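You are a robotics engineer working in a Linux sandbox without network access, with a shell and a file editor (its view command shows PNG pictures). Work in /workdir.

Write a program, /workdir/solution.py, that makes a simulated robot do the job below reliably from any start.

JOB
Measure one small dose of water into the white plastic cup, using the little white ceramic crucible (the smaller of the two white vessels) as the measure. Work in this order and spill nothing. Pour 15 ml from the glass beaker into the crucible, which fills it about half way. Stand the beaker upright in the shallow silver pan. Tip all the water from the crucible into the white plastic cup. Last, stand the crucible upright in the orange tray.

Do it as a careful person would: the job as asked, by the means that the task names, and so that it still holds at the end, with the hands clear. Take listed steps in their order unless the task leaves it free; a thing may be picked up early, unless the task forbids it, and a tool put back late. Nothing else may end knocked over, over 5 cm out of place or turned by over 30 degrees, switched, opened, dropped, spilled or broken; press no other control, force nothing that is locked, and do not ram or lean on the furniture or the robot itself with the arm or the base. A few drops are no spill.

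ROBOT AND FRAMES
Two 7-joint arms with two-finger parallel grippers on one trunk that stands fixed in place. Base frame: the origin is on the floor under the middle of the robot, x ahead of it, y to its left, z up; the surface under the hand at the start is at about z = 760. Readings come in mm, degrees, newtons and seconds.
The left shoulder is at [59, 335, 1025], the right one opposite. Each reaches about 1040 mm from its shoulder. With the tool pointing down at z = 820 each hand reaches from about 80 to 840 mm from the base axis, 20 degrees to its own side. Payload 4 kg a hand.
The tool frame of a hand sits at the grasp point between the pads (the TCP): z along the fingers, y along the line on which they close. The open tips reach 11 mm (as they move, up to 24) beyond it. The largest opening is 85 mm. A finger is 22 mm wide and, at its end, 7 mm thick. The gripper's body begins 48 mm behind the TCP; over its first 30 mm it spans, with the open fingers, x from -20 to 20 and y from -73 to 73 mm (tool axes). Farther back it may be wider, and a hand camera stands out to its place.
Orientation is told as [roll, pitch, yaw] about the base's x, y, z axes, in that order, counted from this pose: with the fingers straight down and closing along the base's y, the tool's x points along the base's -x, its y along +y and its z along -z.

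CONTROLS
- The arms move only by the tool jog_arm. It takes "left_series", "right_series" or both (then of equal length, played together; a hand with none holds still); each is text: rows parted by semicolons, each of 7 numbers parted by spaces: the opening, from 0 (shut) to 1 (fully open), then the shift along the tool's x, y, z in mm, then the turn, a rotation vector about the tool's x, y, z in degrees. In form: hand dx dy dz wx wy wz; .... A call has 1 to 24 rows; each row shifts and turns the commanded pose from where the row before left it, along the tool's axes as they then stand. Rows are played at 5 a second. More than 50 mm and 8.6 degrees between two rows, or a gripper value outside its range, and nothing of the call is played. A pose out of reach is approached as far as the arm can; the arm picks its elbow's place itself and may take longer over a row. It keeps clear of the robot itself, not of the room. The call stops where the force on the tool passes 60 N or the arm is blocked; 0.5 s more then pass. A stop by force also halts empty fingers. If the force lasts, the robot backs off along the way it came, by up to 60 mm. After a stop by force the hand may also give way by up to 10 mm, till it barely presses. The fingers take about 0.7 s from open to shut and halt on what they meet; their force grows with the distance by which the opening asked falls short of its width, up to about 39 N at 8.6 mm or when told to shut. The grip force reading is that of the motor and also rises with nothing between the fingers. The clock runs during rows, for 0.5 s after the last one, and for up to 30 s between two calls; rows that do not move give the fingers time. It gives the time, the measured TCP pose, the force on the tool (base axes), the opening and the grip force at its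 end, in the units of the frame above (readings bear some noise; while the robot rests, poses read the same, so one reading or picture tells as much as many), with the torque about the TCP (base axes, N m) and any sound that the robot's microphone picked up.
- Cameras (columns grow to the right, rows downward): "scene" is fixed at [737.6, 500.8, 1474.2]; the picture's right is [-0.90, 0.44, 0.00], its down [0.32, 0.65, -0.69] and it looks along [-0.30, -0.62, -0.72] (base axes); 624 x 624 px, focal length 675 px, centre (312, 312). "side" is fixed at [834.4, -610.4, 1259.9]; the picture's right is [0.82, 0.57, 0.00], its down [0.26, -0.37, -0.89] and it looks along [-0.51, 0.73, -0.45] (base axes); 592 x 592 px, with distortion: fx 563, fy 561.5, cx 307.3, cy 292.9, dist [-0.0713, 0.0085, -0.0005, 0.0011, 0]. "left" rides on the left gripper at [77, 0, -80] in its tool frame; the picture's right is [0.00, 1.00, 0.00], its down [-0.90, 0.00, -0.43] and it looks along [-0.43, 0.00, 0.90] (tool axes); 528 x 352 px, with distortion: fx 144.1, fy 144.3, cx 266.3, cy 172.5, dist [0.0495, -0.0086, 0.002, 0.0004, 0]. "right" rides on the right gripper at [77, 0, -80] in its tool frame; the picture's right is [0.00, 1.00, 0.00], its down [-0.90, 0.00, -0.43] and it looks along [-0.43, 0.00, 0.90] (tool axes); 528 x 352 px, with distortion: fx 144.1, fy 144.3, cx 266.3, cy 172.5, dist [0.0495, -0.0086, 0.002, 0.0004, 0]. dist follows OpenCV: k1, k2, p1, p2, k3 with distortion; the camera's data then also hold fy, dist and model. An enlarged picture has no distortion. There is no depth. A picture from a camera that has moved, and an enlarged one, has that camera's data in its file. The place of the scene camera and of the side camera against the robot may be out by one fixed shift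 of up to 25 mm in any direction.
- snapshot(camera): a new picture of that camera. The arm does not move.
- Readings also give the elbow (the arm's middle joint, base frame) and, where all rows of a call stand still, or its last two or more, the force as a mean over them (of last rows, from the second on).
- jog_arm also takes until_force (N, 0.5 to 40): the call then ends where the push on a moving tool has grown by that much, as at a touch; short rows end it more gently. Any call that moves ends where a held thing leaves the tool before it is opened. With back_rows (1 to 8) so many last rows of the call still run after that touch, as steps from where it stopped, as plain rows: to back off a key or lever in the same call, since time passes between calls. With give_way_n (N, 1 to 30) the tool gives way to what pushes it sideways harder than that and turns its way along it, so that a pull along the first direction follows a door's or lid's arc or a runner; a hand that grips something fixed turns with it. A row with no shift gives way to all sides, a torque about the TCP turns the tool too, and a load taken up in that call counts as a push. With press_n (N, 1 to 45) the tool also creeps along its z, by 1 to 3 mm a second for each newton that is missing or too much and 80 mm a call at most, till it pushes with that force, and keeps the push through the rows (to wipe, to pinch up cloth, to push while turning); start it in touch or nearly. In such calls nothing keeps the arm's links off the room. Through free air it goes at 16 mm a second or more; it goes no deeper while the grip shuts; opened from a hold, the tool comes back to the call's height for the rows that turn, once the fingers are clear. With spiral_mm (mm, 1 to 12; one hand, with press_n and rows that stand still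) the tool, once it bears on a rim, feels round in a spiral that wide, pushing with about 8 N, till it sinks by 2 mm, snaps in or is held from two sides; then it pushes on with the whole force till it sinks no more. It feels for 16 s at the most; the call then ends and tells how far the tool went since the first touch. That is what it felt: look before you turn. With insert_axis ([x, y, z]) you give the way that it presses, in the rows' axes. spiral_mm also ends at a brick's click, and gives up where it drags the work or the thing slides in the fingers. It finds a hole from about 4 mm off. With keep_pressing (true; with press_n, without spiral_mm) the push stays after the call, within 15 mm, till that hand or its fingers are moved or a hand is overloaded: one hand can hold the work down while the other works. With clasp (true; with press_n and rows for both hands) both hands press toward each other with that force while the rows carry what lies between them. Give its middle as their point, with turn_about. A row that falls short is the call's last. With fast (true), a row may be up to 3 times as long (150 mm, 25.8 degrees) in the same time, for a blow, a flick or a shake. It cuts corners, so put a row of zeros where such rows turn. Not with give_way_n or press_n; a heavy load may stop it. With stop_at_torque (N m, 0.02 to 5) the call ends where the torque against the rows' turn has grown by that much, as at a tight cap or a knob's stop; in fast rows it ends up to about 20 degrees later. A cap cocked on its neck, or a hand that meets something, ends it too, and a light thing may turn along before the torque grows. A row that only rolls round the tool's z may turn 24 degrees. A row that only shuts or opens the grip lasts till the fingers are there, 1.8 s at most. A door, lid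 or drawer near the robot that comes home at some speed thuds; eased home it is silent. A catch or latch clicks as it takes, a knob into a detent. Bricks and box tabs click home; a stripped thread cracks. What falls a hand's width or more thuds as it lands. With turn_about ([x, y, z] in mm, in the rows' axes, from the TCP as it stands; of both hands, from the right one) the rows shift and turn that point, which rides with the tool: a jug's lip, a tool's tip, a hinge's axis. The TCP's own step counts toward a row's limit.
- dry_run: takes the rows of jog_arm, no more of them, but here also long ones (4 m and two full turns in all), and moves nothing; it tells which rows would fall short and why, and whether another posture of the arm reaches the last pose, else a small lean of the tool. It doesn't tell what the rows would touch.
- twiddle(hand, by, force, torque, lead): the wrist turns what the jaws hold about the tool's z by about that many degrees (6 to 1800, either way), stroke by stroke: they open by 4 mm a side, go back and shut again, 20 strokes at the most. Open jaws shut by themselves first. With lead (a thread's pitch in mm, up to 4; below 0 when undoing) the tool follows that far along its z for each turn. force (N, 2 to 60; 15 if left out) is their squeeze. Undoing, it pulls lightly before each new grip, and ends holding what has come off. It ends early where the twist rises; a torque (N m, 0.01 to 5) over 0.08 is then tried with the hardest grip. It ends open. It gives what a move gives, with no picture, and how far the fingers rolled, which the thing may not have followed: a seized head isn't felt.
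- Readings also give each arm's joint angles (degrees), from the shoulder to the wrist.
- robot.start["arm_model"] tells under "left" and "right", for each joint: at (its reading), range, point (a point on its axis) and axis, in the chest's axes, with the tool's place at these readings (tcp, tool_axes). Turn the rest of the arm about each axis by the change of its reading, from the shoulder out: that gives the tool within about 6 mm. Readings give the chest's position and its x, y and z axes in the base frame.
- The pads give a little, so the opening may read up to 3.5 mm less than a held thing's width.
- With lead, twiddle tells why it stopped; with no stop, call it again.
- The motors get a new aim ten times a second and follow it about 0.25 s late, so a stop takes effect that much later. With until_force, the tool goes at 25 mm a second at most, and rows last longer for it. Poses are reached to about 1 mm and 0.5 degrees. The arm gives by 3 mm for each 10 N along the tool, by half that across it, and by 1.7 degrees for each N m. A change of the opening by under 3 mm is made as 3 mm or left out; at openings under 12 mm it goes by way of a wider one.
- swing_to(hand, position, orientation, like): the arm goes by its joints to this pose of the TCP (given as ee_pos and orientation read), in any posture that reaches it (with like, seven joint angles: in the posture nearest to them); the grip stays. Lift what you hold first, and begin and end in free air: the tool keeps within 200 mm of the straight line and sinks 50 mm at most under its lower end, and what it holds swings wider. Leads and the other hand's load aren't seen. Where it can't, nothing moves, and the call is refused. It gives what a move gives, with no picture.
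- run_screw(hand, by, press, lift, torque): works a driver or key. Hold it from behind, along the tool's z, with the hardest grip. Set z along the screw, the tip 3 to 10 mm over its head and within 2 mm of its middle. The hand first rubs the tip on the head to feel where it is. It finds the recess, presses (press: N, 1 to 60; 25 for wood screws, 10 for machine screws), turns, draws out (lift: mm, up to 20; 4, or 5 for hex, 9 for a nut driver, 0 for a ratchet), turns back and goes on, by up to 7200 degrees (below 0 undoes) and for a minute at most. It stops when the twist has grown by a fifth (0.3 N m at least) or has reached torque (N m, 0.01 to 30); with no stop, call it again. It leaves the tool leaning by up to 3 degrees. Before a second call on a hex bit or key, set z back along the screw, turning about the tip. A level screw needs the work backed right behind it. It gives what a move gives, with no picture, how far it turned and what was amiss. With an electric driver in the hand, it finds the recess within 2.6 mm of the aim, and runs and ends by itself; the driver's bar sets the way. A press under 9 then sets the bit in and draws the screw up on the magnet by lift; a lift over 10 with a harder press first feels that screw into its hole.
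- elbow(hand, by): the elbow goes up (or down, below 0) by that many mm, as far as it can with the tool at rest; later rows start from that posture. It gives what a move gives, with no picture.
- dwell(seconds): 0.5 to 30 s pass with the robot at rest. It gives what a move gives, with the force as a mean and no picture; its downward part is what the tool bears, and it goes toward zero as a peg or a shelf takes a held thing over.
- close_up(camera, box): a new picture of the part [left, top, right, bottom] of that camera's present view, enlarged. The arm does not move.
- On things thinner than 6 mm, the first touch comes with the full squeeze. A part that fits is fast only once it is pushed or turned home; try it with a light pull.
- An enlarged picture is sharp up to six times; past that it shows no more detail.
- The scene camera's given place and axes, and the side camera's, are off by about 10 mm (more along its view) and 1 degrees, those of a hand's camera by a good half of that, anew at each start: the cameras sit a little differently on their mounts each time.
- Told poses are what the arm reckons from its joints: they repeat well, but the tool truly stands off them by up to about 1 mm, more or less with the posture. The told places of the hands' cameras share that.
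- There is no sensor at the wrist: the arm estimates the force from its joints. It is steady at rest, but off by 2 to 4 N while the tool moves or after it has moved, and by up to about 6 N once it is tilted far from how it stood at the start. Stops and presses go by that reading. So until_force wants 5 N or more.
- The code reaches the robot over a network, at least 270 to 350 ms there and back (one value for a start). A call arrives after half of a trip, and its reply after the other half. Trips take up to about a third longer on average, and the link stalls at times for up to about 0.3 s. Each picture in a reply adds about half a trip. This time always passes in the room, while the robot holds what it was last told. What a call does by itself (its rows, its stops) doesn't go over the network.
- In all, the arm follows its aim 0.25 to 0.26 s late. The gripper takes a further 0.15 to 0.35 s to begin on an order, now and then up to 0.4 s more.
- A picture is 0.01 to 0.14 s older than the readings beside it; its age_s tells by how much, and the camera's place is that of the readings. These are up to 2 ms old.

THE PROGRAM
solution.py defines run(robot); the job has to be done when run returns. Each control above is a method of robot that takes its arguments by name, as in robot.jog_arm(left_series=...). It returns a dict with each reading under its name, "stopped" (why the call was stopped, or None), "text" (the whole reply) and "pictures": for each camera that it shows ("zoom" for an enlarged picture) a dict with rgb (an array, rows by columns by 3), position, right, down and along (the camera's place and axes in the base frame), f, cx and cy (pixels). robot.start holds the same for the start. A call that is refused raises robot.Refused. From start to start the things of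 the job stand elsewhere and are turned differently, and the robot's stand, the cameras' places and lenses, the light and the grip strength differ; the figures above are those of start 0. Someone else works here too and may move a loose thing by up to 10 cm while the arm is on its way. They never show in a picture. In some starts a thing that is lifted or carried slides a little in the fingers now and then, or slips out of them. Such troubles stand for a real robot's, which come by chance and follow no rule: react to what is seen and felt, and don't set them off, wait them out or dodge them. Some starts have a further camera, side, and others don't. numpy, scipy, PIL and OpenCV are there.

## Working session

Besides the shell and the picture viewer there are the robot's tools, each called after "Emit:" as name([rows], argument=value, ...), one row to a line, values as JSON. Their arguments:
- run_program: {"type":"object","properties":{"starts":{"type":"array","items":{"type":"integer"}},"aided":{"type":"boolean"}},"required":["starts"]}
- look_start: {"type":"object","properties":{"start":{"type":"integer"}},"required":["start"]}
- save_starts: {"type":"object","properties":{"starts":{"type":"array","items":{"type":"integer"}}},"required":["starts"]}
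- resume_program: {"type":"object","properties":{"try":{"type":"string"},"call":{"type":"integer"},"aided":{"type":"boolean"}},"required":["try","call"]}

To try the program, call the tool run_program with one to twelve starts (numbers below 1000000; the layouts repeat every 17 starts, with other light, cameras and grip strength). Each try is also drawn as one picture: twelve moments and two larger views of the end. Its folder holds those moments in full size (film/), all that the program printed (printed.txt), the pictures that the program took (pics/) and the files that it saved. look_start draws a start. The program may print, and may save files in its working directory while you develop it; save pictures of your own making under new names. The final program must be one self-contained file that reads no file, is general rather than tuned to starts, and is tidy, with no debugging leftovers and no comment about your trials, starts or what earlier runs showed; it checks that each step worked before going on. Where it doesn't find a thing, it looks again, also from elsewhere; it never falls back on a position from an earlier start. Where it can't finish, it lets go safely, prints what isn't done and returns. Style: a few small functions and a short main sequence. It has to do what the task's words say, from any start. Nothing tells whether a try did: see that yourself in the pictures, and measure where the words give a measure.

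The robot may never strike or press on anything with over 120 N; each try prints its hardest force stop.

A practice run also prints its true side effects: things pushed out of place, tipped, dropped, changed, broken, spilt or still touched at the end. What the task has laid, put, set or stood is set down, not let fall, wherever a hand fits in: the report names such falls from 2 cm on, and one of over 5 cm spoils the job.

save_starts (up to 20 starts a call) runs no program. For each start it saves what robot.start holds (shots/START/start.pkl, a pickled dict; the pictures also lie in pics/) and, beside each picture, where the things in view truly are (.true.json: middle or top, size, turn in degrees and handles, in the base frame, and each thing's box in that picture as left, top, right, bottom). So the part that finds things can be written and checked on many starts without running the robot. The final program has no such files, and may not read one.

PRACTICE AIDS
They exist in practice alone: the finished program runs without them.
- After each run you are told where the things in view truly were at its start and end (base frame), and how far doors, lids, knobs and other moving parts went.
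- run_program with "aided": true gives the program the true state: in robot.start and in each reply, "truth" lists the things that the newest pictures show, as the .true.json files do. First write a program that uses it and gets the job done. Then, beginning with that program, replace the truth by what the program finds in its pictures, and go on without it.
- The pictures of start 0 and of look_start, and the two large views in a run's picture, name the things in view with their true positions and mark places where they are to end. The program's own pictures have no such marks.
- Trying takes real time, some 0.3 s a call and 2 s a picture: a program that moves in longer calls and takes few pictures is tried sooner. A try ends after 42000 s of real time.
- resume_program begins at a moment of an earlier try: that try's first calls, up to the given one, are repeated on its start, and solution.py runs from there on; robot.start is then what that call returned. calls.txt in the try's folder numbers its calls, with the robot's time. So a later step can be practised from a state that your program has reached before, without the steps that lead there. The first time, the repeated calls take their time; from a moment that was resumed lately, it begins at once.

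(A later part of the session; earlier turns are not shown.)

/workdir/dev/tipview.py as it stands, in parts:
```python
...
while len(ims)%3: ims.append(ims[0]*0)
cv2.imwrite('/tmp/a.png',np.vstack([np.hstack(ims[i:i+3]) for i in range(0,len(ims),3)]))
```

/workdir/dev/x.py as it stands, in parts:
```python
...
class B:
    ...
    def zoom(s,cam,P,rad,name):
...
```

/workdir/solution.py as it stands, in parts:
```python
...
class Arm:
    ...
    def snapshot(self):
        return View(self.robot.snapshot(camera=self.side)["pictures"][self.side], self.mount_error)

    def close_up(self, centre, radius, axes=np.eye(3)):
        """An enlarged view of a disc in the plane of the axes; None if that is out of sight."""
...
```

Emit:
run_program(starts=[165,166,167,168,169,170,171,172,173,174,175,176], aided=false)

```text
start 165: the program ran to its end; ended at 437 s after 221 calls; force stops 0; side effects: none; picture: runs/036_start165/film.png
truly, at the start (base frame, mm): lab beaker middle [532.0, 71.0, 807.0], turned 77.0 degrees; crucible middle [495.0, -29.0, 780.0], turned 40.0 degrees; weighing pan middle [643.0, -196.0, 768.0], turned 110.0 degrees; plastic cup middle [432.0, 147.0, 790.0], turned -147.0 degrees; small sample tray middle [686.0, 129.0, 772.0], turned -100.0 degrees
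truly, at the end (base frame, mm): lab beaker middle [646.0, -196.0, 811.0], turned 114.0 degrees; crucible middle [685.0, 128.0, 784.0], turned 19.0 degrees; weighing pan middle [643.0, -196.0, 767.0], turned 110.0 degrees; plastic cup middle [432.0, 147.0, 790.0], turned -147.0 degrees; small sample tray middle [686.0, 129.0, 772.0], turned -100.0 degrees; bench cloth middle [363.0, 618.0, 901.0], its own corners [[250.0, 707.0, 901.0], [272.0, 511.0, 901.0], [469.0, 532.0, 901.0], [447.0, 728.0, 901.0]], 100% lying open; keyboard middle [510.0, -540.0, 773.0], turned -87.0 degrees; focus knob middle [410.0, 760.0, 948.0], turned to 0.0 degrees (shut 0.0, open 270.0); metallurgical microscope power switch middle [335.0, 800.0, 941.0], turned to -0.0 degrees (shut 0.0, open 24.0); flat monitor middle [760.0, -600.0, 920.0], turned -93.0 degrees
truly, parts that move: focus knob turns from 0 (shut) to 270 (open) degrees: 0 at the start, 0 to 0 on the way, 0 at the end; metallurgical microscope power switch turns from 0 (shut) to 24 (open) degrees: -0 at the start, -0 to -0 on the way, -0 at the end
Taking it afresh: the beaker has slid too far
13.9 ml are in the crucible

start 166: the program ran to its end; ended at 409 s after 200 calls; force stops 0; side effects: none; picture: runs/036_start166/film.png
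truly, at the start (base frame, mm): lab beaker middle [435.0, -117.0, 807.0], turned 19.0 degrees; crucible middle [410.0, 39.0, 780.0], turned 121.0 degrees; weighing pan middle [550.0, -166.0, 768.0], turned -8.0 degrees; plastic cup middle [492.0, 96.0, 790.0], turned 74.0 degrees; small sample tray middle [607.0, 50.0, 772.0], turned -116.0 degrees
truly, at the end (base frame, mm): lab beaker middle [553.0, -167.0, 811.0], turned 124.0 degrees; crucible middle [609.0, 51.0, 784.0], turned 30.0 degrees; weighing pan middle [550.0, -166.0, 767.0], turned -8.0 degrees; plastic cup middle [492.0, 96.0, 790.0], turned 74.0 degrees; small sample tray middle [607.0, 50.0, 772.0], turned -116.0 degrees; bench cloth middle [363.0, 618.0, 901.0], its own corners [[250.0, 707.0, 901.0], [271.0, 511.0, 901.0], [469.0, 532.0, 901.0], [447.0, 728.0, 901.0]], 100% lying open; keyboard middle [510.0, -540.0, 773.0], turned -87.0 degrees; focus knob middle [410.0, 760.0, 948.0], turned to 0.0 degrees (shut 0.0, open 270.0)
truly, parts that move: focus knob turns from 0 (shut) to 270 (open) degrees: 0 at the start, 0 to 0 on the way, 0 at the end; metallurgical microscope power switch turns from 0 (shut) to 24 (open) degrees: -0 at the start, -0 to -0 on the way, -0 at the end
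14.5 ml are in the crucible

start 167: the program ran to its end; ended at 423 s after 200 calls; force stops 0; side effects: something was spilt; picture: runs/036_start167/film.png
truly, at the start (base frame, mm): lab beaker middle [392.0, -64.0, 807.0], turned 12.0 degrees; crucible middle [395.0, -175.0, 780.0], turned 130.0 degrees; weighing pan middle [595.0, 10.0, 768.0], turned 103.0 degrees; plastic cup middle [390.0, 45.0, 790.0], turned -22.0 degrees; small sample tray middle [580.0, 171.0, 772.0], turned 78.0 degrees
truly, at the end (base frame, mm): lab beaker middle [595.0, 12.0, 811.0], turned -78.0 degrees; crucible middle [580.0, 171.0, 784.0], turned -125.0 degrees; weighing pan middle [595.0, 10.0, 767.0], turned 103.0 degrees; plastic cup middle [390.0, 45.0, 790.0], turned -22.0 degrees; small sample tray middle [580.0, 171.0, 772.0], turned 78.0 degrees; bench cloth middle [363.0, 618.0, 901.0], its own corners [[250.0, 707.0, 901.0], [272.0, 511.0, 901.0], [469.0, 532.0, 901.0], [447.0, 728.0, 901.0]], 100% lying open; keyboard middle [510.0, -540.0, 773.0], turned -87.0 degrees; focus knob middle [410.0, 760.0, 948.0], turned to 0.0 degrees (shut 0.0, open 270.0); metallurgical microscope power switch middle [335.0, 800.0, 941.0], turned to -0.0 degrees (shut 0.0, open 24.0); flat monitor middle [760.0, -600.0, 920.0], turned -93.0 degrees
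truly, parts that move: focus knob turns from 0 (shut) to 270 (open) degrees: 0 at the start, 0 to 0 on the way, 0 at the end; metallurgical microscope power switch turns from 0 (shut) to 24 (open) degrees: -0 at the start, -0 to -0 on the way, -0 at the end
14.7 ml are in the crucible

start 168: the program ran to its end; ended at 460 s after 225 calls; force stops 0; side effects: spilled 20 ml or g; something was spilt; picture: runs/036_start168/film.png
truly, at the start (base frame, mm): lab beaker middle [636.0, -234.0, 807.0], turned -9.0 degrees; crucible middle [490.0, -95.0, 780.0], turned 114.0 degrees; weighing pan middle [764.0, -253.0, 768.0], turned -112.0 degrees; plastic cup middle [550.0, 240.0, 790.0], turned -15.0 degrees; small sample tray middle [626.0, -76.0, 772.0], turned -35.0 degrees; keyboard middle [560.0, -590.0, 773.0], turned -87.0 degrees
truly, at the end (base frame, mm): lab beaker middle [768.0, -254.0, 811.0], turned 160.0 degrees; crucible middle [627.0, -77.0, 784.0], turned 96.0 degrees; weighing pan middle [764.0, -253.0, 767.0], turned -112.0 degrees; plastic cup middle [550.0, 240.0, 790.0], turned -15.0 degrees; small sample tray middle [626.0, -76.0, 772.0], turned -35.0 degrees; bench cloth middle [413.0, 568.0, 901.0], its own corners [[300.0, 657.0, 901.0], [322.0, 461.0, 901.0], [519.0, 482.0, 901.0], [497.0, 678.0, 901.0]], 100% lying open; keyboard middle [560.0, -590.0, 773.0], turned -87.0 degrees
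truly, parts that move: focus knob turns from 0 (shut) to 270 (open) degrees: 0 at the start, 0 to 0 on the way, 0 at the end; metallurgical microscope power switch turns from 0 (shut) to 24 (open) degrees: -0 at the start, -0 to -0 on the way, -0 at the end; microscope lamp knob turns from 0 (shut) to 120 (open) degrees: 0 at the start, 0 to 0 on the way, 0 at the end
Taking it afresh: the beaker has slid too far
18.4 ml are in the crucible

start 169: the program ran to its end; ended at 388 s after 192 calls; force stops 0; side effects: none; picture: runs/036_start169/film.png
truly, at the start (base frame, mm): lab beaker middle [687.0, -222.0, 807.0], turned -48.0 degrees; crucible middle [422.0, -178.0, 780.0], turned -82.0 degrees; weighing pan middle [573.0, -171.0, 768.0], turned -173.0 degrees; plastic cup middle [521.0, 110.0, 790.0], turned 137.0 degrees; small sample tray middle [737.0, -9.0, 772.0], turned 1.0 degrees
truly, at the end (base frame, mm): lab beaker middle [574.0, -170.0, 811.0], turned -78.0 degrees; crucible middle [738.0, -10.0, 784.0], turned -66.0 degrees; weighing pan middle [573.0, -171.0, 767.0], turned -173.0 degrees; plastic cup middle [521.0, 110.0, 790.0], turned 137.0 degrees; small sample tray middle [737.0, -9.0, 772.0], turned 1.0 degrees; bench cloth middle [363.0, 618.0, 901.0], its own corners [[250.0, 707.0, 901.0], [272.0, 511.0, 901.0], [469.0, 532.0, 901.0], [447.0, 728.0, 901.0]], 100% lying open; keyboard middle [510.0, -540.0, 773.0], turned -87.0 degrees; focus knob middle [410.0, 760.0, 948.0], turned to 0.0 degrees (shut 0.0, open 270.0); metallurgical microscope power switch middle [335.0, 800.0, 941.0], turned to -0.0 degrees (shut 0.0, open 24.0); flat monitor middle [760.0, -600.0, 920.0], turned -93.0 degrees
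truly, parts that move: focus knob turns from 0 (shut) to 270 (open) degrees: 0 at the start, 0 to 0 on the way, 0 at the end; metallurgical microscope power switch turns from 0 (shut) to 24 (open) degrees: -0 at the start, -0 to -0 on the way, -0 at the end
14.5 ml are in the crucible

start 170: the program ran to its end; ended at 405 s after 194 calls; force stops 0; side effects: none; picture: runs/036_start170/film.png
truly, at the start (base frame, mm): lab beaker middle [431.0, -39.0, 807.0], turned 10.0 degrees; crucible middle [468.0, 62.0, 780.0], turned -9.0 degrees; weighing pan middle [442.0, -208.0, 768.0], turned -159.0 degrees; plastic cup middle [671.0, 214.0, 790.0], turned 135.0 degrees; small sample tray middle [690.0, 36.0, 772.0], turned -51.0 degrees
truly, at the end (base frame, mm): lab beaker middle [441.0, -211.0, 811.0], turned 74.0 degrees; crucible middle [690.0, 36.0, 784.0], turned 123.0 degrees; weighing pan middle [442.0, -208.0, 767.0], turned -159.0 degrees; plastic cup middle [671.0, 214.0, 790.0], turned 135.0 degrees; small sample tray middle [690.0, 36.0, 772.0], turned -51.0 degrees; bench cloth middle [363.0, 618.0, 901.0], its own corners [[250.0, 707.0, 901.0], [272.0, 511.0, 901.0], [469.0, 532.0, 901.0], [447.0, 728.0, 901.0]], 100% lying open; keyboard middle [510.0, -540.0, 773.0], turned -87.0 degrees; flat monitor middle [760.0, -600.0, 920.0], turned -93.0 degrees
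15.3 ml are in the crucible

start 171: the program ran to its end; ended at 372 s after 179 calls; force stops 0; side effects: none; picture: runs/036_start171/film.png
truly, at the start (base frame, mm): lab beaker middle [416.0, -220.0, 807.0], turned 20.0 degrees; crucible middle [551.0, 53.0, 780.0], turned 98.0 degrees; weighing pan middle [577.0, -135.0, 768.0], turned 111.0 degrees; plastic cup middle [501.0, 136.0, 790.0], turned -7.0 degrees; small sample tray middle [700.0, 166.0, 772.0], turned 37.0 degrees
truly, at the end (base frame, mm): lab beaker middle [578.0, -133.0, 811.0], turned -82.0 degrees; crucible middle [699.0, 167.0, 784.0], turned 102.0 degrees; weighing pan middle [577.0, -135.0, 767.0], turned 111.0 degrees; plastic cup middle [501.0, 136.0, 790.0], turned -7.0 degrees; small sample tray middle [700.0, 166.0, 772.0], turned 37.0 degrees; bench cloth middle [363.0, 618.0, 901.0], its own corners [[250.0, 707.0, 901.0], [272.0, 511.0, 901.0], [469.0, 532.0, 901.0], [447.0, 728.0, 901.0]], 100% lying open; keyboard middle [510.0, -540.0, 773.0], turned -87.0 degrees; flat monitor middle [760.0, -600.0, 920.0], turned -93.0 degrees
truly, parts that move: focus knob turns from 0 (shut) to 270 (open) degrees: 0 at the start, 0 to 0 on the way, 0 at the end; metallurgical microscope power switch turns from 0 (shut) to 24 (open) degrees: -0 at the start, -0 to -0 on the way, -0 at the end
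14.4 ml are in the crucible

start 172: the program ran to its end; ended at 558 s after 272 calls; force stops 0; side effects: none; picture: runs/036_start172/film.png
truly, at the start (base frame, mm): lab beaker middle [505.0, -203.0, 807.0], turned -172.0 degrees; crucible middle [721.0, -17.0, 780.0], turned 0.0 degrees; weighing pan middle [705.0, -127.0, 768.0], turned -46.0 degrees; plastic cup middle [488.0, 58.0, 790.0], turned 89.0 degrees; small sample tray middle [533.0, 239.0, 772.0], turned 159.0 degrees; bench cloth middle [413.0, 618.0, 901.0], its own corners [[300.0, 707.0, 901.0], [322.0, 511.0, 901.0], [519.0, 532.0, 901.0], [497.0, 728.0, 901.0]], 100% lying open
truly, at the end (base frame, mm): lab beaker middle [703.0, -129.0, 811.0], turned -117.0 degrees; crucible middle [535.0, 244.0, 784.0], turned 71.0 degrees; weighing pan middle [704.0, -129.0, 767.0], turned -45.0 degrees; plastic cup middle [488.0, 58.0, 790.0], turned 89.0 degrees; small sample tray middle [533.0, 239.0, 772.0], turned 159.0 degrees; bench cloth middle [413.0, 618.0, 901.0], its own corners [[300.0, 707.0, 901.0], [322.0, 511.0, 901.0], [519.0, 532.0, 901.0], [497.0, 728.0, 901.0]], 100% lying open; keyboard middle [560.0, -540.0, 773.0], turned -87.0 degrees; focus knob middle [460.0, 760.0, 948.0], turned to 0.0 degrees (shut 0.0, open 270.0); metallurgical microscope power switch middle [385.0, 800.0, 941.0], turned to -0.0 degrees (shut 0.0, open 24.0)
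truly, parts that move: focus knob turns from 0 (shut) to 270 (open) degrees: 0 at the start, 0 to 0 on the way, 0 at the end; metallurgical microscope power switch turns from 0 (shut) to 24 (open) degrees: -0 at the start, -0 to -0 on the way, -0 at the end
Looking again: the crucible is not where it was
Looking again: the spout points another way
Looking again: the beaker is not where it was
14.3 ml are in the crucible

start 173: the program ran to its end; ended at 401 s after 196 calls; force stops 0; side effects: none; picture: runs/036_start173/film.png
truly, at the start (base frame, mm): lab beaker middle [551.0, -182.0, 807.0], turned 88.0 degrees; crucible middle [476.0, 27.0, 780.0], turned -104.0 degrees; weighing pan middle [771.0, -107.0, 768.0], turned -173.0 degrees; plastic cup middle [550.0, 12.0, 790.0], turned 9.0 degrees; small sample tray middle [697.0, 167.0, 772.0], turned 112.0 degrees
truly, at the end (base frame, mm): lab beaker middle [774.0, -109.0, 811.0], turned 163.0 degrees; crucible middle [699.0, 167.0, 784.0], turned -60.0 degrees; weighing pan middle [771.0, -107.0, 767.0], turned -173.0 degrees; plastic cup middle [550.0, 12.0, 790.0], turned 9.0 degrees; small sample tray middle [697.0, 167.0, 772.0], turned 112.0 degrees; bench cloth middle [413.0, 618.0, 901.0], its own corners [[300.0, 707.0, 901.0], [322.0, 511.0, 901.0], [519.0, 532.0, 901.0], [497.0, 728.0, 901.0]], 100% lying open; keyboard middle [560.0, -540.0, 773.0], turned -87.0 degrees; focus knob middle [460.0, 760.0, 948.0], turned to 0.0 degrees (shut 0.0, open 270.0); metallurgical microscope power switch middle [385.0, 800.0, 941.0], turned to -0.0 degrees (shut 0.0, open 24.0)
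truly, parts that move: focus knob turns from 0 (shut) to 270 (open) degrees: 0 at the start, 0 to 0 on the way, 0 at the end; metallurgical microscope power switch turns from 0 (shut) to 24 (open) degrees: -0 at the start, -0 to -0 on the way, -0 at the end
14.7 ml are in the crucible

start 174: the program ran to its end; ended at 449 s after 223 calls; force stops 0; side effects: none; picture: runs/036_start174/film.png
truly, at the start (base frame, mm): lab beaker middle [596.0, -82.0, 807.0], turned -175.0 degrees; crucible middle [541.0, 134.0, 780.0], turned 166.0 degrees; weighing pan middle [597.0, -211.0, 768.0], turned -148.0 degrees; plastic cup middle [482.0, 252.0, 790.0], turned -115.0 degrees; small sample tray middle [389.0, 117.0, 772.0], turned 164.0 degrees; bench cloth middle [363.0, 618.0, 901.0], its own corners [[250.0, 707.0, 901.0], [272.0, 511.0, 901.0], [469.0, 532.0, 901.0], [447.0, 728.0, 901.0]], 100% lying open
truly, at the end (base frame, mm): lab beaker middle [599.0, -214.0, 811.0], turned 137.0 degrees; crucible middle [389.0, 117.0, 784.0], turned 45.0 degrees; weighing pan middle [597.0, -211.0, 767.0], turned -148.0 degrees; plastic cup middle [482.0, 252.0, 790.0], turned -115.0 degrees; small sample tray middle [389.0, 117.0, 772.0], turned 164.0 degrees; bench cloth middle [363.0, 618.0, 901.0], its own corners [[250.0, 707.0, 901.0], [272.0, 511.0, 901.0], [469.0, 532.0, 901.0], [447.0, 728.0, 901.0]], 100% lying open; keyboard middle [510.0, -540.0, 773.0], turned -87.0 degrees; focus knob middle [410.0, 760.0, 948.0], turned to 0.0 degrees (shut 0.0, open 270.0); metallurgical microscope power switch middle [335.0, 800.0, 941.0], turned to -0.0 degrees (shut 0.0, open 24.0); flat monitor middle [760.0, -600.0, 920.0],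 turned -93.0 degrees
truly, parts that move: focus knob turns from 0 (shut) to 270 (open) degrees: 0 at the start, 0 to 0 on the way, 0 at the end; metallurgical microscope power switch turns from 0 (shut) to 24 (open) degrees: -0 at the start, -0 to -0 on the way, -0 at the end
14.2 ml are in the crucible
Taking it afresh: the crucible has slid too far

start 175: the program ran to its end; ended at 378 s after 184 calls; force stops 0; side effects: none; picture: runs/036_start175/film.png
truly, at the start (base frame, mm): lab beaker middle [526.0, -266.0, 807.0], turned -176.0 degrees; crucible middle [507.0, -17.0, 780.0], turned -70.0 degrees; weighing pan middle [778.0, -131.0, 768.0], turned 67.0 degrees; plastic cup middle [599.0, 56.0, 790.0], turned -52.0 degrees; small sample tray middle [790.0, 191.0, 772.0], turned -45.0 degrees
truly, at the end (base frame, mm): lab beaker middle [781.0, -130.0, 811.0], turned -130.0 degrees; crucible middle [792.0, 191.0, 784.0], turned 29.0 degrees; weighing pan middle [778.0, -131.0, 767.0], turned 67.0 degrees; plastic cup middle [599.0, 56.0, 790.0], turned -52.0 degrees; small sample tray middle [791.0, 191.0, 772.0], turned -45.0 degrees; bench cloth middle [413.0, 568.0, 901.0], its own corners [[300.0, 657.0, 901.0], [322.0, 461.0, 901.0], [519.0, 482.0, 901.0], [497.0, 678.0, 901.0]], 100% lying open; focus knob middle [460.0, 710.0, 948.0], turned to 0.0 degrees (shut 0.0, open 270.0); keyboard middle [560.0, -590.0, 773.0], turned -87.0 degrees
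truly, parts that move: focus knob turns from 0 (shut) to 270 (open) degrees: 0 at the start, 0 to 0 on the way, 0 at the end; metallurgical microscope power switch turns from 0 (shut) to 24 (open) degrees: -0 at the start, -0 to -0 on the way, -0 at the end; microscope lamp knob turns from 0 (shut) to 120 (open) degrees: 0 at the start, 0 to 0 on the way, 0 at the end
14.5 ml are in the crucible

start 176: the program ran to its end; ended at 410 s after 192 calls; force stops 0; side effects: none; picture: runs/036_start176/film.png
truly, at the start (base frame, mm): lab beaker middle [391.0, 9.0, 807.0], turned 99.0 degrees; crucible middle [381.0, -86.0, 780.0], turned -133.0 degrees; weighing pan middle [657.0, -168.0, 768.0], turned -101.0 degrees; plastic cup middle [628.0, 268.0, 790.0], turned 68.0 degrees; small sample tray middle [617.0, -18.0, 772.0], turned 124.0 degrees
truly, at the end (base frame, mm): lab beaker middle [660.0, -171.0, 811.0], turned 159.0 degrees; crucible middle [618.0, -20.0, 784.0], turned 18.0 degrees; weighing pan middle [657.0, -168.0, 767.0], turned -101.0 degrees; plastic cup middle [628.0, 268.0, 790.0], turned 68.0 degrees; small sample tray middle [617.0, -18.0, 772.0], turned 124.0 degrees; bench cloth middle [363.0, 618.0, 901.0], its own corners [[250.0, 707.0, 901.0], [272.0, 511.0, 901.0], [469.0, 532.0, 901.0], [447.0, 728.0, 901.0]], 100% lying open; keyboard middle [510.0, -540.0, 773.0], turned -87.0 degrees; flat monitor middle [760.0, -600.0, 920.0], turned -93.0 degrees
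truly, parts that move: focus knob turns from 0 (shut) to 270 (open) degrees: 0 at the start, 0 to 0 on the way, 0 at the end
14.9 ml are in the crucible
```

```bash
cd /workdir/runs/036_start168; ls; ls pics | grep png | tr '\n' ' '; sed -n 60,150p calls.txt | cut -c1-150
```

```text
calls.txt
film
film.png
pics
printed.txt
solution.py
000_left.png 000_right.png 000_scene.png 000_side.png 011_scene.png 012_side.png 016_left.png 017_zoom.png 018_zoom.png 019_zoom.png 020_zoom.png 024_left.png 025_zoom.png 029_left.png 030_zoom.png 031_zoom.png 032_zoom.png 033_zoom.png 034_zoom.png 044_right.png 045_zoom.png 046_zoom.png 047_zoom.png 048_zoom.png 052_right.png 053_zoom.png 054_zoom.png 055_zoom.png 056_zoom.png 060_right.png 061_zoom.png 062_zoom.png 063_zoom.png 064_zoom.png 074_zoom.png 088_zoom.png 090_zoom.png 094_zoom.png 097_zoom.png 099_zoom.png 103_zoom.png 104_zoom.png 105_zoom.png 121_zoom.png 126_zoom.png 128_zoom.png 131_zoom.png 135_zoom.png 137_zoom.png 140_zoom.png 141_zoom.png 144_zoom.png 146_zoom.png 148_zoom.png 150_zoom.png 151_zoom.png 157_zoom.png 159_zoom.png 161_zoom.png 163_zoom.png 164_zoom.png 170_zoom.png 179_zoom.png 180_zoom.png 183_zoom.png 191_zoom.png 193_zoom.png 208_zoom.png 210_zoom.png 214_zoom.png 217_zoom.png 219_zoom.png 226_zoom.png 227_zoom.png 229_zoom.png 231_zoom.png 233_zoom.png 234_zoom.png 240_zoom.png 245_zoom.png 246_zoom.png 249_zoom.png 256_zoom.png 258_zoom.png 60 108.3 s close_up
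61 111.2 s jog_arm
62 114.1 s jog_arm
63 121.7 s jog_arm
64 123.7 s jog_arm
65 128.2 s swing_to
66 129.9 s swing_to
67 131.5 s jog_arm
68 136.3 s jog_arm
69 139.4 s jog_arm
70 139.7 s close_up
71 141.2 s jog_arm
72 141.6 s close_up
73 143.1 s jog_arm
74 147.3 s jog_arm
75 147.7 s close_up
76 150.3 s jog_arm
77 151.5 s jog_arm
78 151.8 s close_up
79 154.3 s jog_arm
80 154.6 s close_up
81 157.6 s jog_arm
82 160.8 s jog_arm
83 161.1 s close_up
84 161.8 s close_up
85 162.5 s close_up
86 164.5 s jog_arm
87 166.6 s jog_arm
88 168.0 s jog_arm
89 169.6 s jog_arm
90 171.8 s jog_arm
91 174.2 s jog_arm
92 175.5 s jog_arm
93 176.9 s jog_arm
94 180.3 s jog_arm
95 182.4 s jog_arm
96 184.6 s jog_arm
97 185.8 s jog_arm
98 186.2 s close_up
99 192.0 s jog_arm
100 194.4 s jog_arm
101 196.8 s jog_arm
102 197.2 s close_up
103 198.9 s jog_arm
104 199.3 s close_up
105 200.8 s jog_arm
106 205.1 s jog_arm
107 205.4 s close_up
108 207.9 s jog_arm
109 209.2 s jog_arm
110 209.5 s close_up
111 211.9 s jog_arm
112 212.3 s close_up
113 215.5 s jog_arm
114 217.9 s jog_arm
115 218.2 s close_up
116 218.8 s close_up
117 222.1 s jog_arm
118 222.4 s close_up
119 225.9 s jog_arm
120 226.2 s close_up
121 229.3 s jog_arm
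122 229.7 s close_up
123 232.9 s jog_arm
124 233.3 s close_up
125 234.0 s close_up
126 235.5 s jog_arm
127 239.5 s jog_arm
128 241.3 s dwell
129 242.6 s jog_arm
130 242.9 s close_up
131 246.1 s jog_arm
132 246.4 s close_up
133 247.2 s close_up
134 250.8 s jog_arm
135 251.1 s close_up
136 251.9 s close_up
137 253.4 s jog_arm
138 257.4 s jog_arm
139 259.2 s dwell
140 260.5 s jog_arm
141 260.8 s close_up
142 264.0 s jog_arm
143 266.6 s jog_arm
144 268.2 s swing_to
145 269.6 s swing_to
146 271.8 s jog_arm
147 276.0 s jog_arm
148 280.3 s jog_arm
149 280.6 s close_up
150 281.2 s close_up
```

View /workdir/runs/036_start168/film.png

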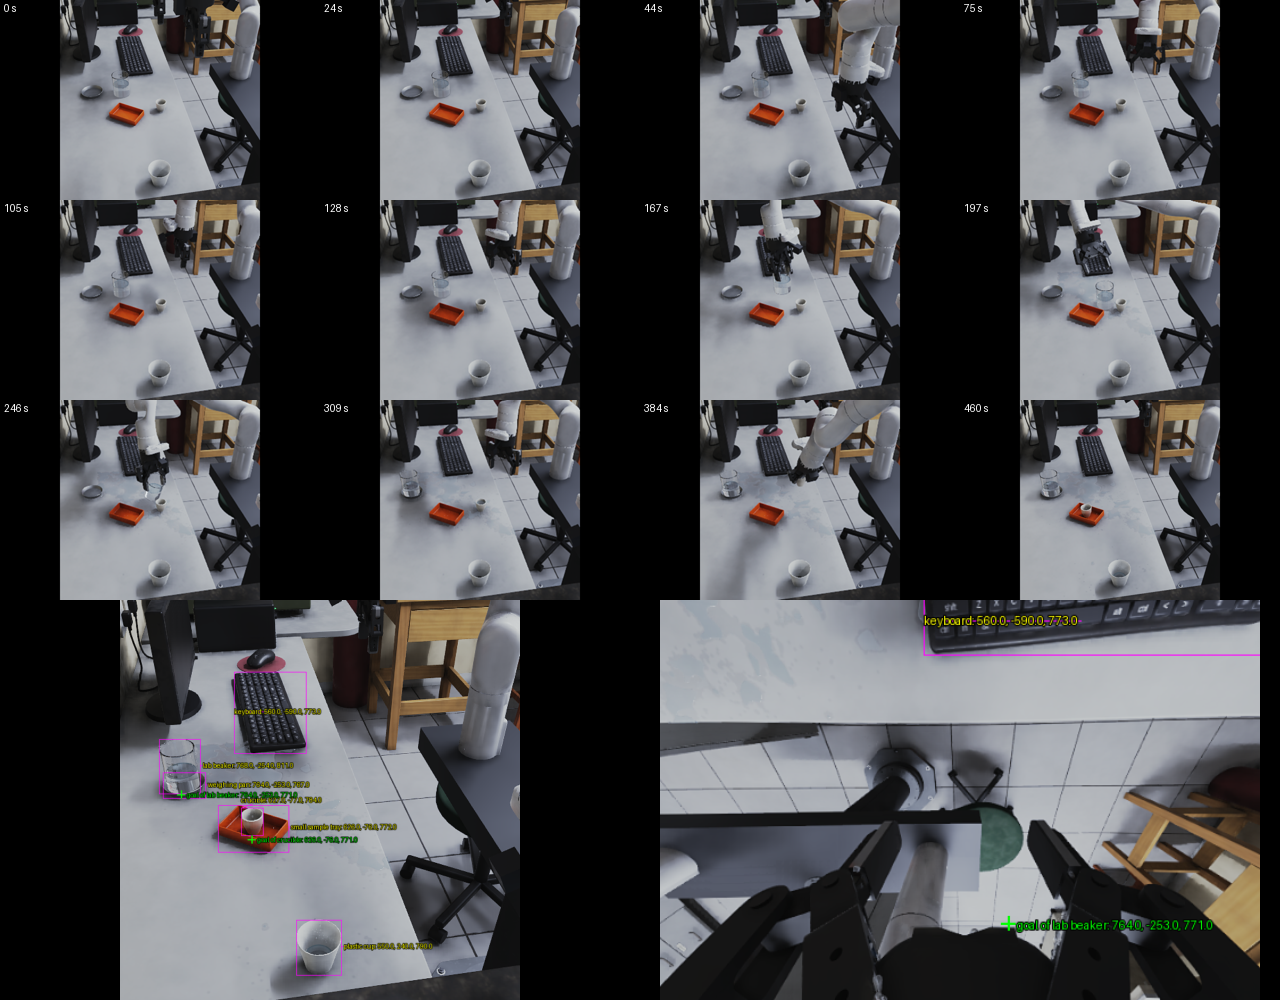

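```bash
cd /workdir/runs/036_start168; ls film; cat > /workdir/dev/sh2.py <<'E'
import sys,cv2,numpy as np,glob
run=sys.argv[1]; ims=[]
for n in sys.argv[2:]:
    f=glob.glob('/workdir/runs/%s/pics/%03d_*.png'%(run,int(n)))[0]; im=cv2.imread(f); s=min(400/im.shape[1],330/im.shape[0]); im=cv2.resize(im,None,fx=s,fy=s,interpolation=cv2.INTER_AREA)
    c=np.zeros((330,400,3),'u1'); c[:im.shape[0],:im.shape[1]]=im[:330,:400]; cv2.putText(c,n,(5,20),0,.7,(0,0,255),2); ims.append(c)
while len(ims)%4: ims.append(ims[0]*0)
cv2.imwrite('/tmp/a.png',np.vstack([np.hstack(ims[i:i+4]) for i in range(0,len(ims),4)]))
E
python3 /workdir/dev/sh2.py 036_start168 94 97 99 103 104 105 121 126 135 140 146 151 159 163 164 170; python3 - <<'E'
import cv2,glob,numpy as np
F=sorted(glob.glob('film/*.png')); cv2.imwrite('/tmp/b.png',np.hstack([cv2.resize(cv2.imread(F[i])[150:480,100:520],None,fx=1.25,fy=1.25) for i in(5,6,7)]))
E
cat pics/104_zoom.json
```

```text
00_0s.png
01_24s.png
02_44s.png
03_75s.png
04_105s.png
05_128s.png
06_167s.png
07_197s.png
08_246s.png
09_309s.png
10_384s.png
11_460s.png
{"position": [501.7, -102.9, 963.7], "right": [0.6243, 0.7812, -0.0078], "down": [0.7535, -0.5995, 0.2699], "along": [0.2061, -0.1744, -0.9629], "f": 328.1, "cx": 262.5, "cy": 55.7, "age_s": 0.015}
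```

View /tmp/a.png

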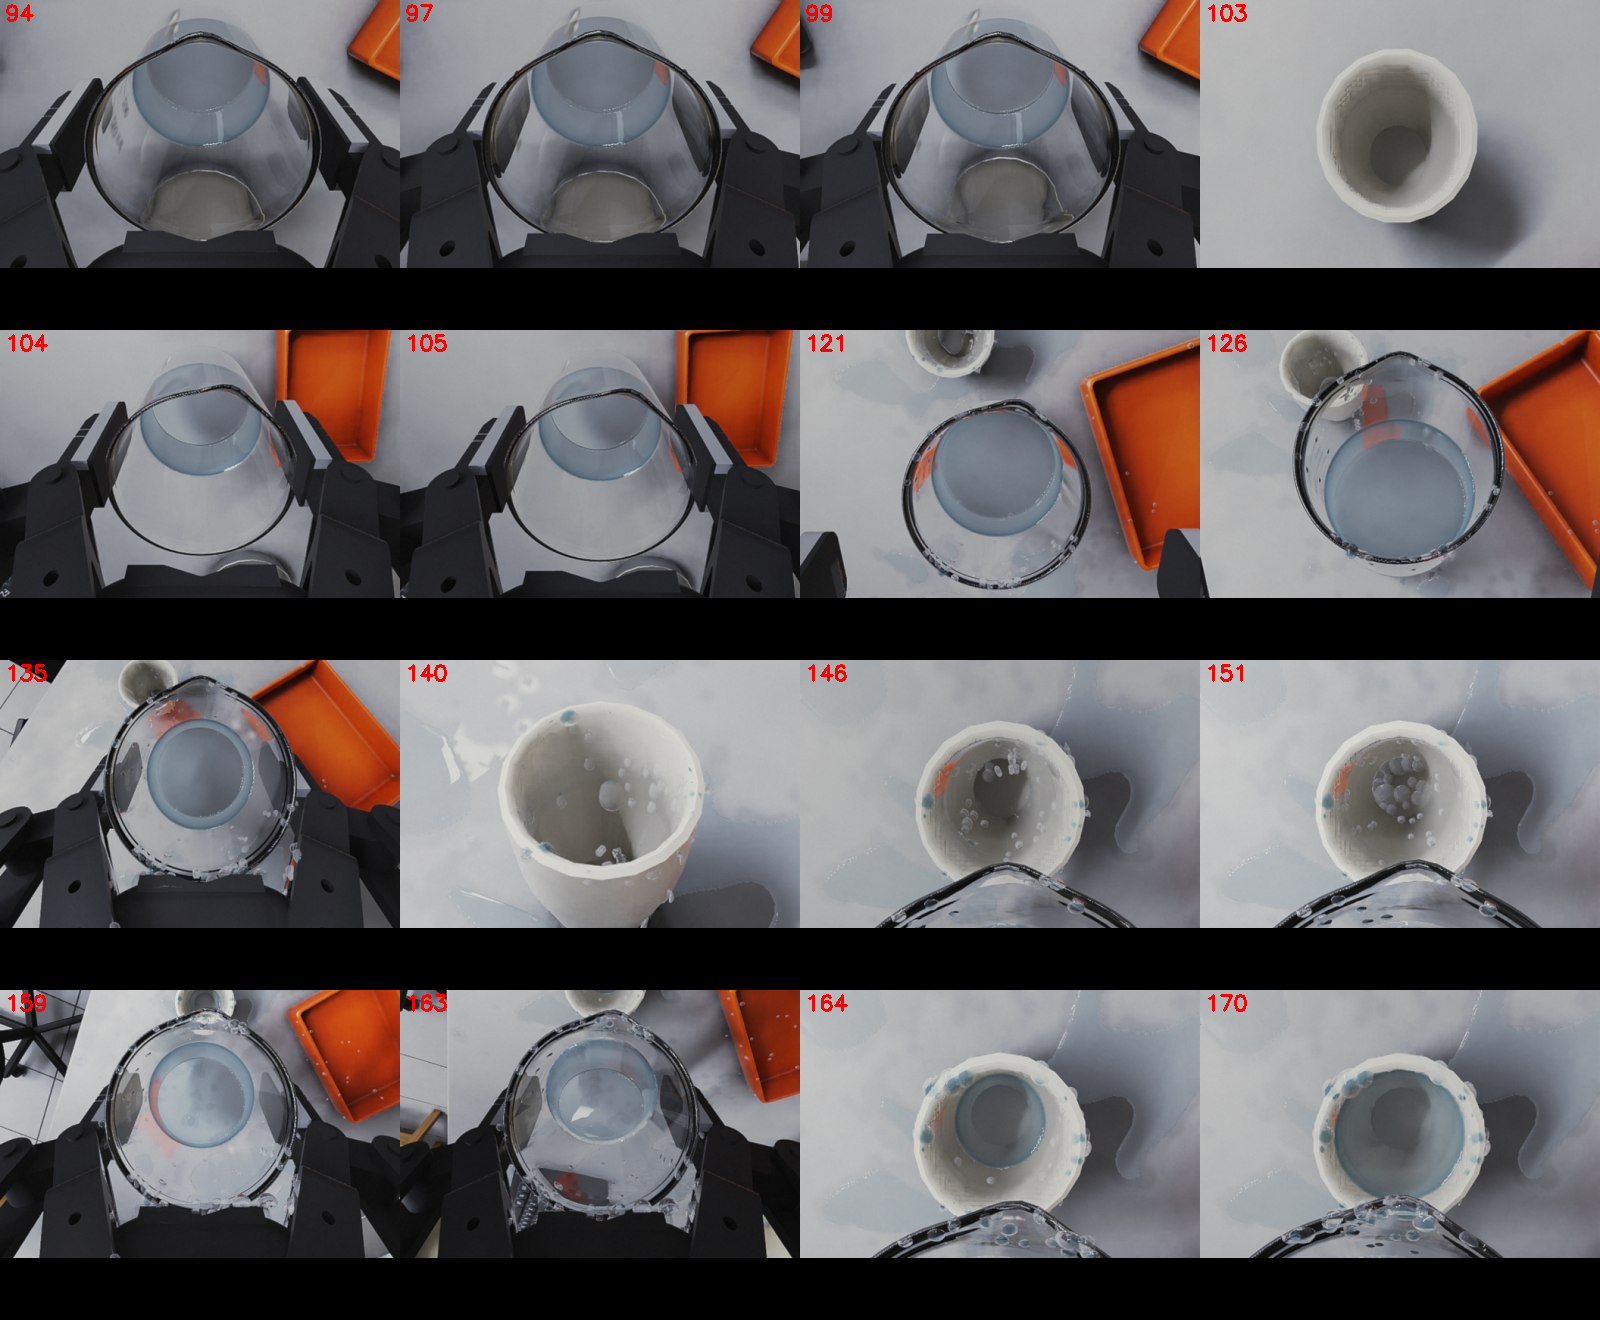

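View /tmp/b.png

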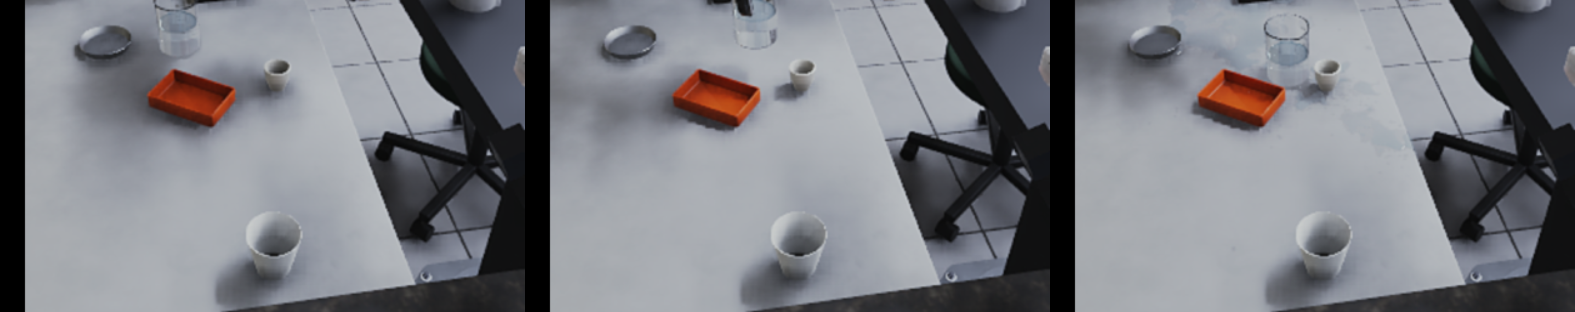

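```bash
cd /workdir; cat > dev/probe.py <<'E'
def run(robot):
    s=robot.start
    for k in ('clock','stopped','sound'): print(k,s.get(k))
    for h in('left','right'): print(h,*[s.get(h+'_'+k) for k in('ee_pos','orientation','gripper_width','wrist_force')])
    robot.close_up(camera='scene',box=[180,170,420,410]); robot.snapshot(camera='right')
E
cp dev/probe.py solution.py
```

```text
(no output)
```

Emit:
resume_program(try="036_start168", call=91, aided=true)

```text
start 168: the program ran to its end; ended at 175 s after 2 calls; force stops 0; side effects: beaker a is still touched; picture: runs/037_start168/film.png
truly, at the start (base frame, mm): lab beaker middle [636.0, -234.0, 807.0], turned -9.0 degrees; crucible middle [490.0, -95.0, 780.0], turned 114.0 degrees; weighing pan middle [764.0, -253.0, 768.0], turned -112.0 degrees; plastic cup middle [550.0, 240.0, 790.0], turned -15.0 degrees; small sample tray middle [626.0, -76.0, 772.0], turned -35.0 degrees; keyboard middle [560.0, -590.0, 773.0], turned -87.0 degrees
truly, at the end (base frame, mm): lab beaker middle [552.0, -140.0, 870.0], turned -69.0 degrees; crucible middle [490.0, -95.0, 780.0], turned 114.0 degrees; weighing pan middle [764.0, -253.0, 768.0], turned -112.0 degrees; plastic cup middle [550.0, 240.0, 790.0], turned -15.0 degrees; small sample tray middle [626.0, -76.0, 772.0], turned -35.0 degrees; bench cloth middle [413.0, 568.0, 901.0], its own corners [[300.0, 657.0, 901.0], [322.0, 461.0, 901.0], [519.0, 482.0, 901.0], [497.0, 678.0, 901.0]], 100% lying open; focus knob middle [460.0, 710.0, 948.0], turned to 0.0 degrees (shut 0.0, open 270.0); metallurgical microscope power switch middle [385.0, 750.0, 941.0], turned to -0.0 degrees (shut 0.0, open 24.0); microscope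 lamp knob middle [379.0, 860.0, 940.0], turned to 0.0 degrees (shut 0.0, open 120.0)
truly, parts that move: focus knob turns from 0 (shut) to 270 (open) degrees: 0 at the start, 0 to 0 on the way, 0 at the end; metallurgical microscope power switch turns from 0 (shut) to 24 (open) degrees: -0 at the start, -0 to -0 on the way, -0 at the end; microscope lamp knob turns from 0 (shut) to 120 (open) degrees: 0 at the start, 0 to 0 on the way, 0 at the end
clock 174.2
stopped None
sound None
left [329.5, 419.6, 1000.6] [0.1, -0.2, 179.9] 85.2 [-0.3, 0.6, 0.2]
right [548.5, -136.5, 910.9] [0.0, 14.5, -53.9] 68.0 [2.7, -0.6, -0.6]
```

Emit:
resume_program(try="036_start168", call=94, aided=true)

```text
start 168: the program ran to its end; ended at 182 s after 2 calls; force stops 0; side effects: beaker a is still touched; picture: runs/038_start168/film.png
truly, at the start (base frame, mm): lab beaker middle [636.0, -234.0, 807.0], turned -9.0 degrees; crucible middle [490.0, -95.0, 780.0], turned 114.0 degrees; weighing pan middle [764.0, -253.0, 768.0], turned -112.0 degrees; plastic cup middle [550.0, 240.0, 790.0], turned -15.0 degrees; small sample tray middle [626.0, -76.0, 772.0], turned -35.0 degrees; keyboard middle [560.0, -590.0, 773.0], turned -87.0 degrees
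truly, at the end (base frame, mm): lab beaker middle [546.0, -132.0, 811.0], turned -69.0 degrees; crucible middle [490.0, -95.0, 780.0], turned 114.0 degrees; weighing pan middle [764.0, -253.0, 768.0], turned -112.0 degrees; plastic cup middle [550.0, 240.0, 790.0], turned -15.0 degrees; small sample tray middle [626.0, -76.0, 772.0], turned -35.0 degrees; bench cloth middle [413.0, 568.0, 901.0], its own corners [[300.0, 657.0, 901.0], [322.0, 461.0, 901.0], [519.0, 482.0, 901.0], [497.0, 678.0, 901.0]], 100% lying open; focus knob middle [460.0, 710.0, 948.0], turned to 0.0 degrees (shut 0.0, open 270.0); metallurgical microscope power switch middle [385.0, 750.0, 941.0], turned to -0.0 degrees (shut 0.0, open 24.0); microscope lamp knob middle [379.0, 860.0, 940.0], turned to 0.0 degrees (shut 0.0, open 120.0)
truly, parts that move: focus knob turns from 0 (shut) to 270 (open) degrees: 0 at the start, 0 to 0 on the way, 0 at the end; metallurgical microscope power switch turns from 0 (shut) to 24 (open) degrees: -0 at the start, -0 to -0 on the way, -0 at the end; microscope lamp knob turns from 0 (shut) to 120 (open) degrees: 0 at the start, 0 to 0 on the way, 0 at the end
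clock 180.3
stopped stopped in row 13 (right hand): the force on the tool changed by as much as was asked; the commanded pose now lies on the row's line, as far along as the tool got
sound None
left [329.5, 419.5, 1000.7] [0.1, -0.2, 179.9] 85.2 [-0.5, 0.7, 0.2]
right [541.9, -127.9, 851.7] [0.2, 14.2, -53.8] 68.0 [-2.1, -1.2, 1.7]
```

Emit:
resume_program(try="036_start168", call=95, aided=true)

```text
start 168: the program ran to its end; ended at 184 s after 2 calls; force stops 0; side effects: spilled 19 ml or g; something was spilt; picture: runs/039_start168/film.png
truly, at the start (base frame, mm): lab beaker middle [636.0, -234.0, 807.0], turned -9.0 degrees; crucible middle [490.0, -95.0, 780.0], turned 114.0 degrees; weighing pan middle [764.0, -253.0, 768.0], turned -112.0 degrees; plastic cup middle [550.0, 240.0, 790.0], turned -15.0 degrees; small sample tray middle [626.0, -76.0, 772.0], turned -35.0 degrees; keyboard middle [560.0, -590.0, 773.0], turned -87.0 degrees
truly, at the end (base frame, mm): lab beaker middle [546.0, -135.0, 807.0], turned -67.0 degrees; crucible middle [490.0, -95.0, 780.0], turned 114.0 degrees; weighing pan middle [764.0, -253.0, 768.0], turned -112.0 degrees; plastic cup middle [550.0, 240.0, 790.0], turned -15.0 degrees; small sample tray middle [626.0, -76.0, 772.0], turned -35.0 degrees; bench cloth middle [413.0, 568.0, 901.0], its own corners [[300.0, 657.0, 901.0], [322.0, 461.0, 901.0], [519.0, 482.0, 901.0], [497.0, 678.0, 901.0]], 100% lying open; focus knob middle [460.0, 710.0, 948.0], turned to 0.0 degrees (shut 0.0, open 270.0); metallurgical microscope power switch middle [385.0, 750.0, 941.0], turned to -0.0 degrees (shut 0.0, open 24.0); microscope lamp knob middle [379.0, 860.0, 940.0], turned to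 0.0 degrees (shut 0.0, open 120.0)
truly, parts that move: focus knob turns from 0 (shut) to 270 (open) degrees: 0 at the start, 0 to 0 on the way, 0 at the end; metallurgical microscope power switch turns from 0 (shut) to 24 (open) degrees: -0 at the start, -0 to -0 on the way, -0 at the end; microscope lamp knob turns from 0 (shut) to 120 (open) degrees: 0 at the start, 0 to 0 on the way, 0 at the end
clock 182.4
stopped None
sound None
left [329.5, 419.5, 1000.6] [0.1, -0.2, 179.9] 85.2 [-0.4, 0.6, 0.2]
right [542.0, -127.7, 851.5] [0.1, 14.2, -53.9] 85.2 [0.0, -1.6, 1.2]
```

```bash
cd /workdir/runs; ls 038_start168/pics 039_start168/pics; python3 - <<'E'
import cv2,glob,numpy as np
ims=[cv2.resize(cv2.imread(sorted(glob.glob(r+'_start168/pics/*zoom.png'))[-1]),(530,530)) for r in('037','038','039')]
cv2.imwrite('/tmp/b.png',np.hstack(ims))
E
```

```text
038_start168/pics:
119_zoom.json
119_zoom.png
120_right.json
120_right.png

039_start168/pics:
121_zoom.json
121_zoom.png
122_right.json
122_right.png
```

View /tmp/b.png

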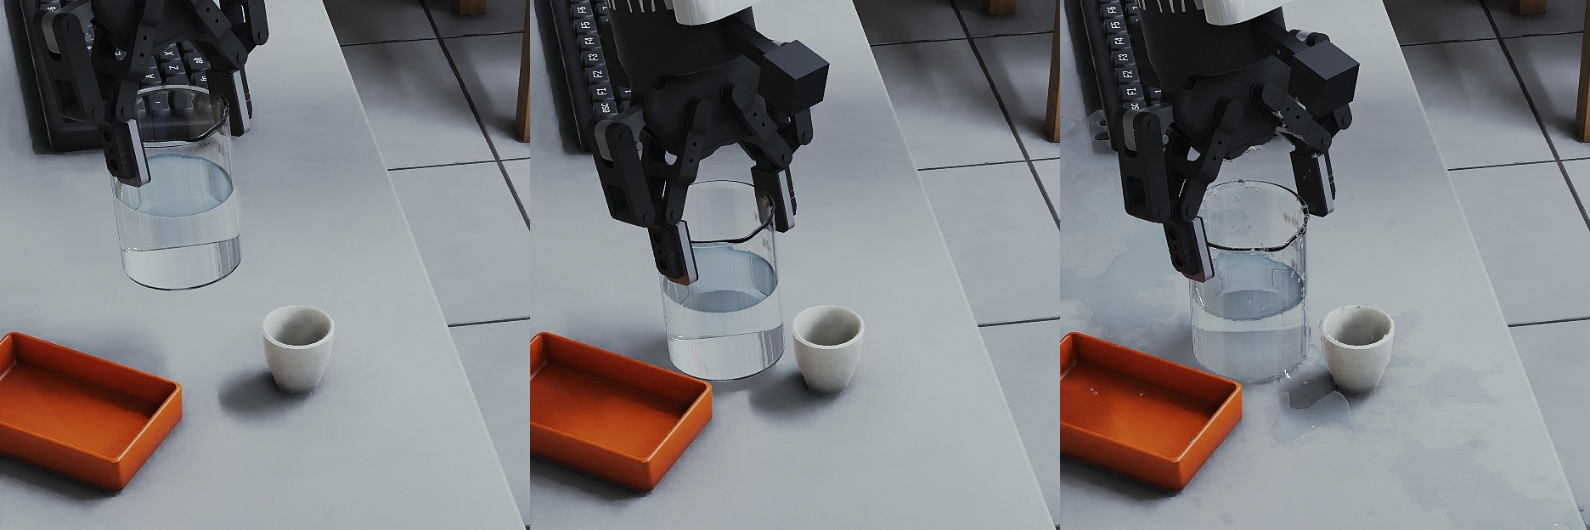

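```bash
cd /workdir; cat > dev/probe.py <<'E'
import pickle
def run(robot):
    s=robot.start
    for k in ('clock','stopped','sound'): print(k,s.get(k))
    for h in('left','right'): print(h,*[s.get(h+'_'+k) for k in('ee_pos','orientation','gripper_width','wrist_force')])
    r=robot.close_up(camera='scene',box=[180,170,420,410]); t=r.get('truth')
    print([x for x in (t.get('things') if isinstance(t,dict) else t) if 'beaker' in x['name']])
E
cp dev/probe.py solution.py; ls runs/036_start167/pics | grep png | tr '\n' ' '; cat runs/036_start167/printed.txt
```

```text
000_left.png 000_right.png 000_scene.png 000_side.png 010_scene.png 011_side.png 015_left.png 016_zoom.png 017_zoom.png 018_zoom.png 019_zoom.png 020_zoom.png 024_left.png 025_zoom.png 026_zoom.png 027_zoom.png 031_left.png 032_zoom.png 033_zoom.png 034_zoom.png 035_zoom.png 036_zoom.png 047_right.png 048_zoom.png 049_zoom.png 050_zoom.png 051_zoom.png 052_zoom.png 056_right.png 057_zoom.png 058_zoom.png 059_zoom.png 060_zoom.png 064_right.png 065_zoom.png 066_zoom.png 067_zoom.png 068_zoom.png 070_zoom.png 082_zoom.png 097_zoom.png 099_zoom.png 103_zoom.png 106_zoom.png 108_zoom.png 113_zoom.png 114_zoom.png 117_zoom.png 119_zoom.png 121_zoom.png 124_zoom.png 125_zoom.png 130_zoom.png 133_zoom.png 135_zoom.png 136_zoom.png 142_zoom.png 150_zoom.png 151_zoom.png 154_zoom.png 162_zoom.png 164_zoom.png 179_zoom.png 182_zoom.png 185_zoom.png 188_zoom.png 190_zoom.png 197_zoom.png 198_zoom.png 201_zoom.png 203_zoom.png 205_zoom.png 206_zoom.png 212_zoom.png 217_zoom.png 218_zoom.png 222_zoom.png 229_zoom.png 231_zoom.png 14.7 ml are in the crucible
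```

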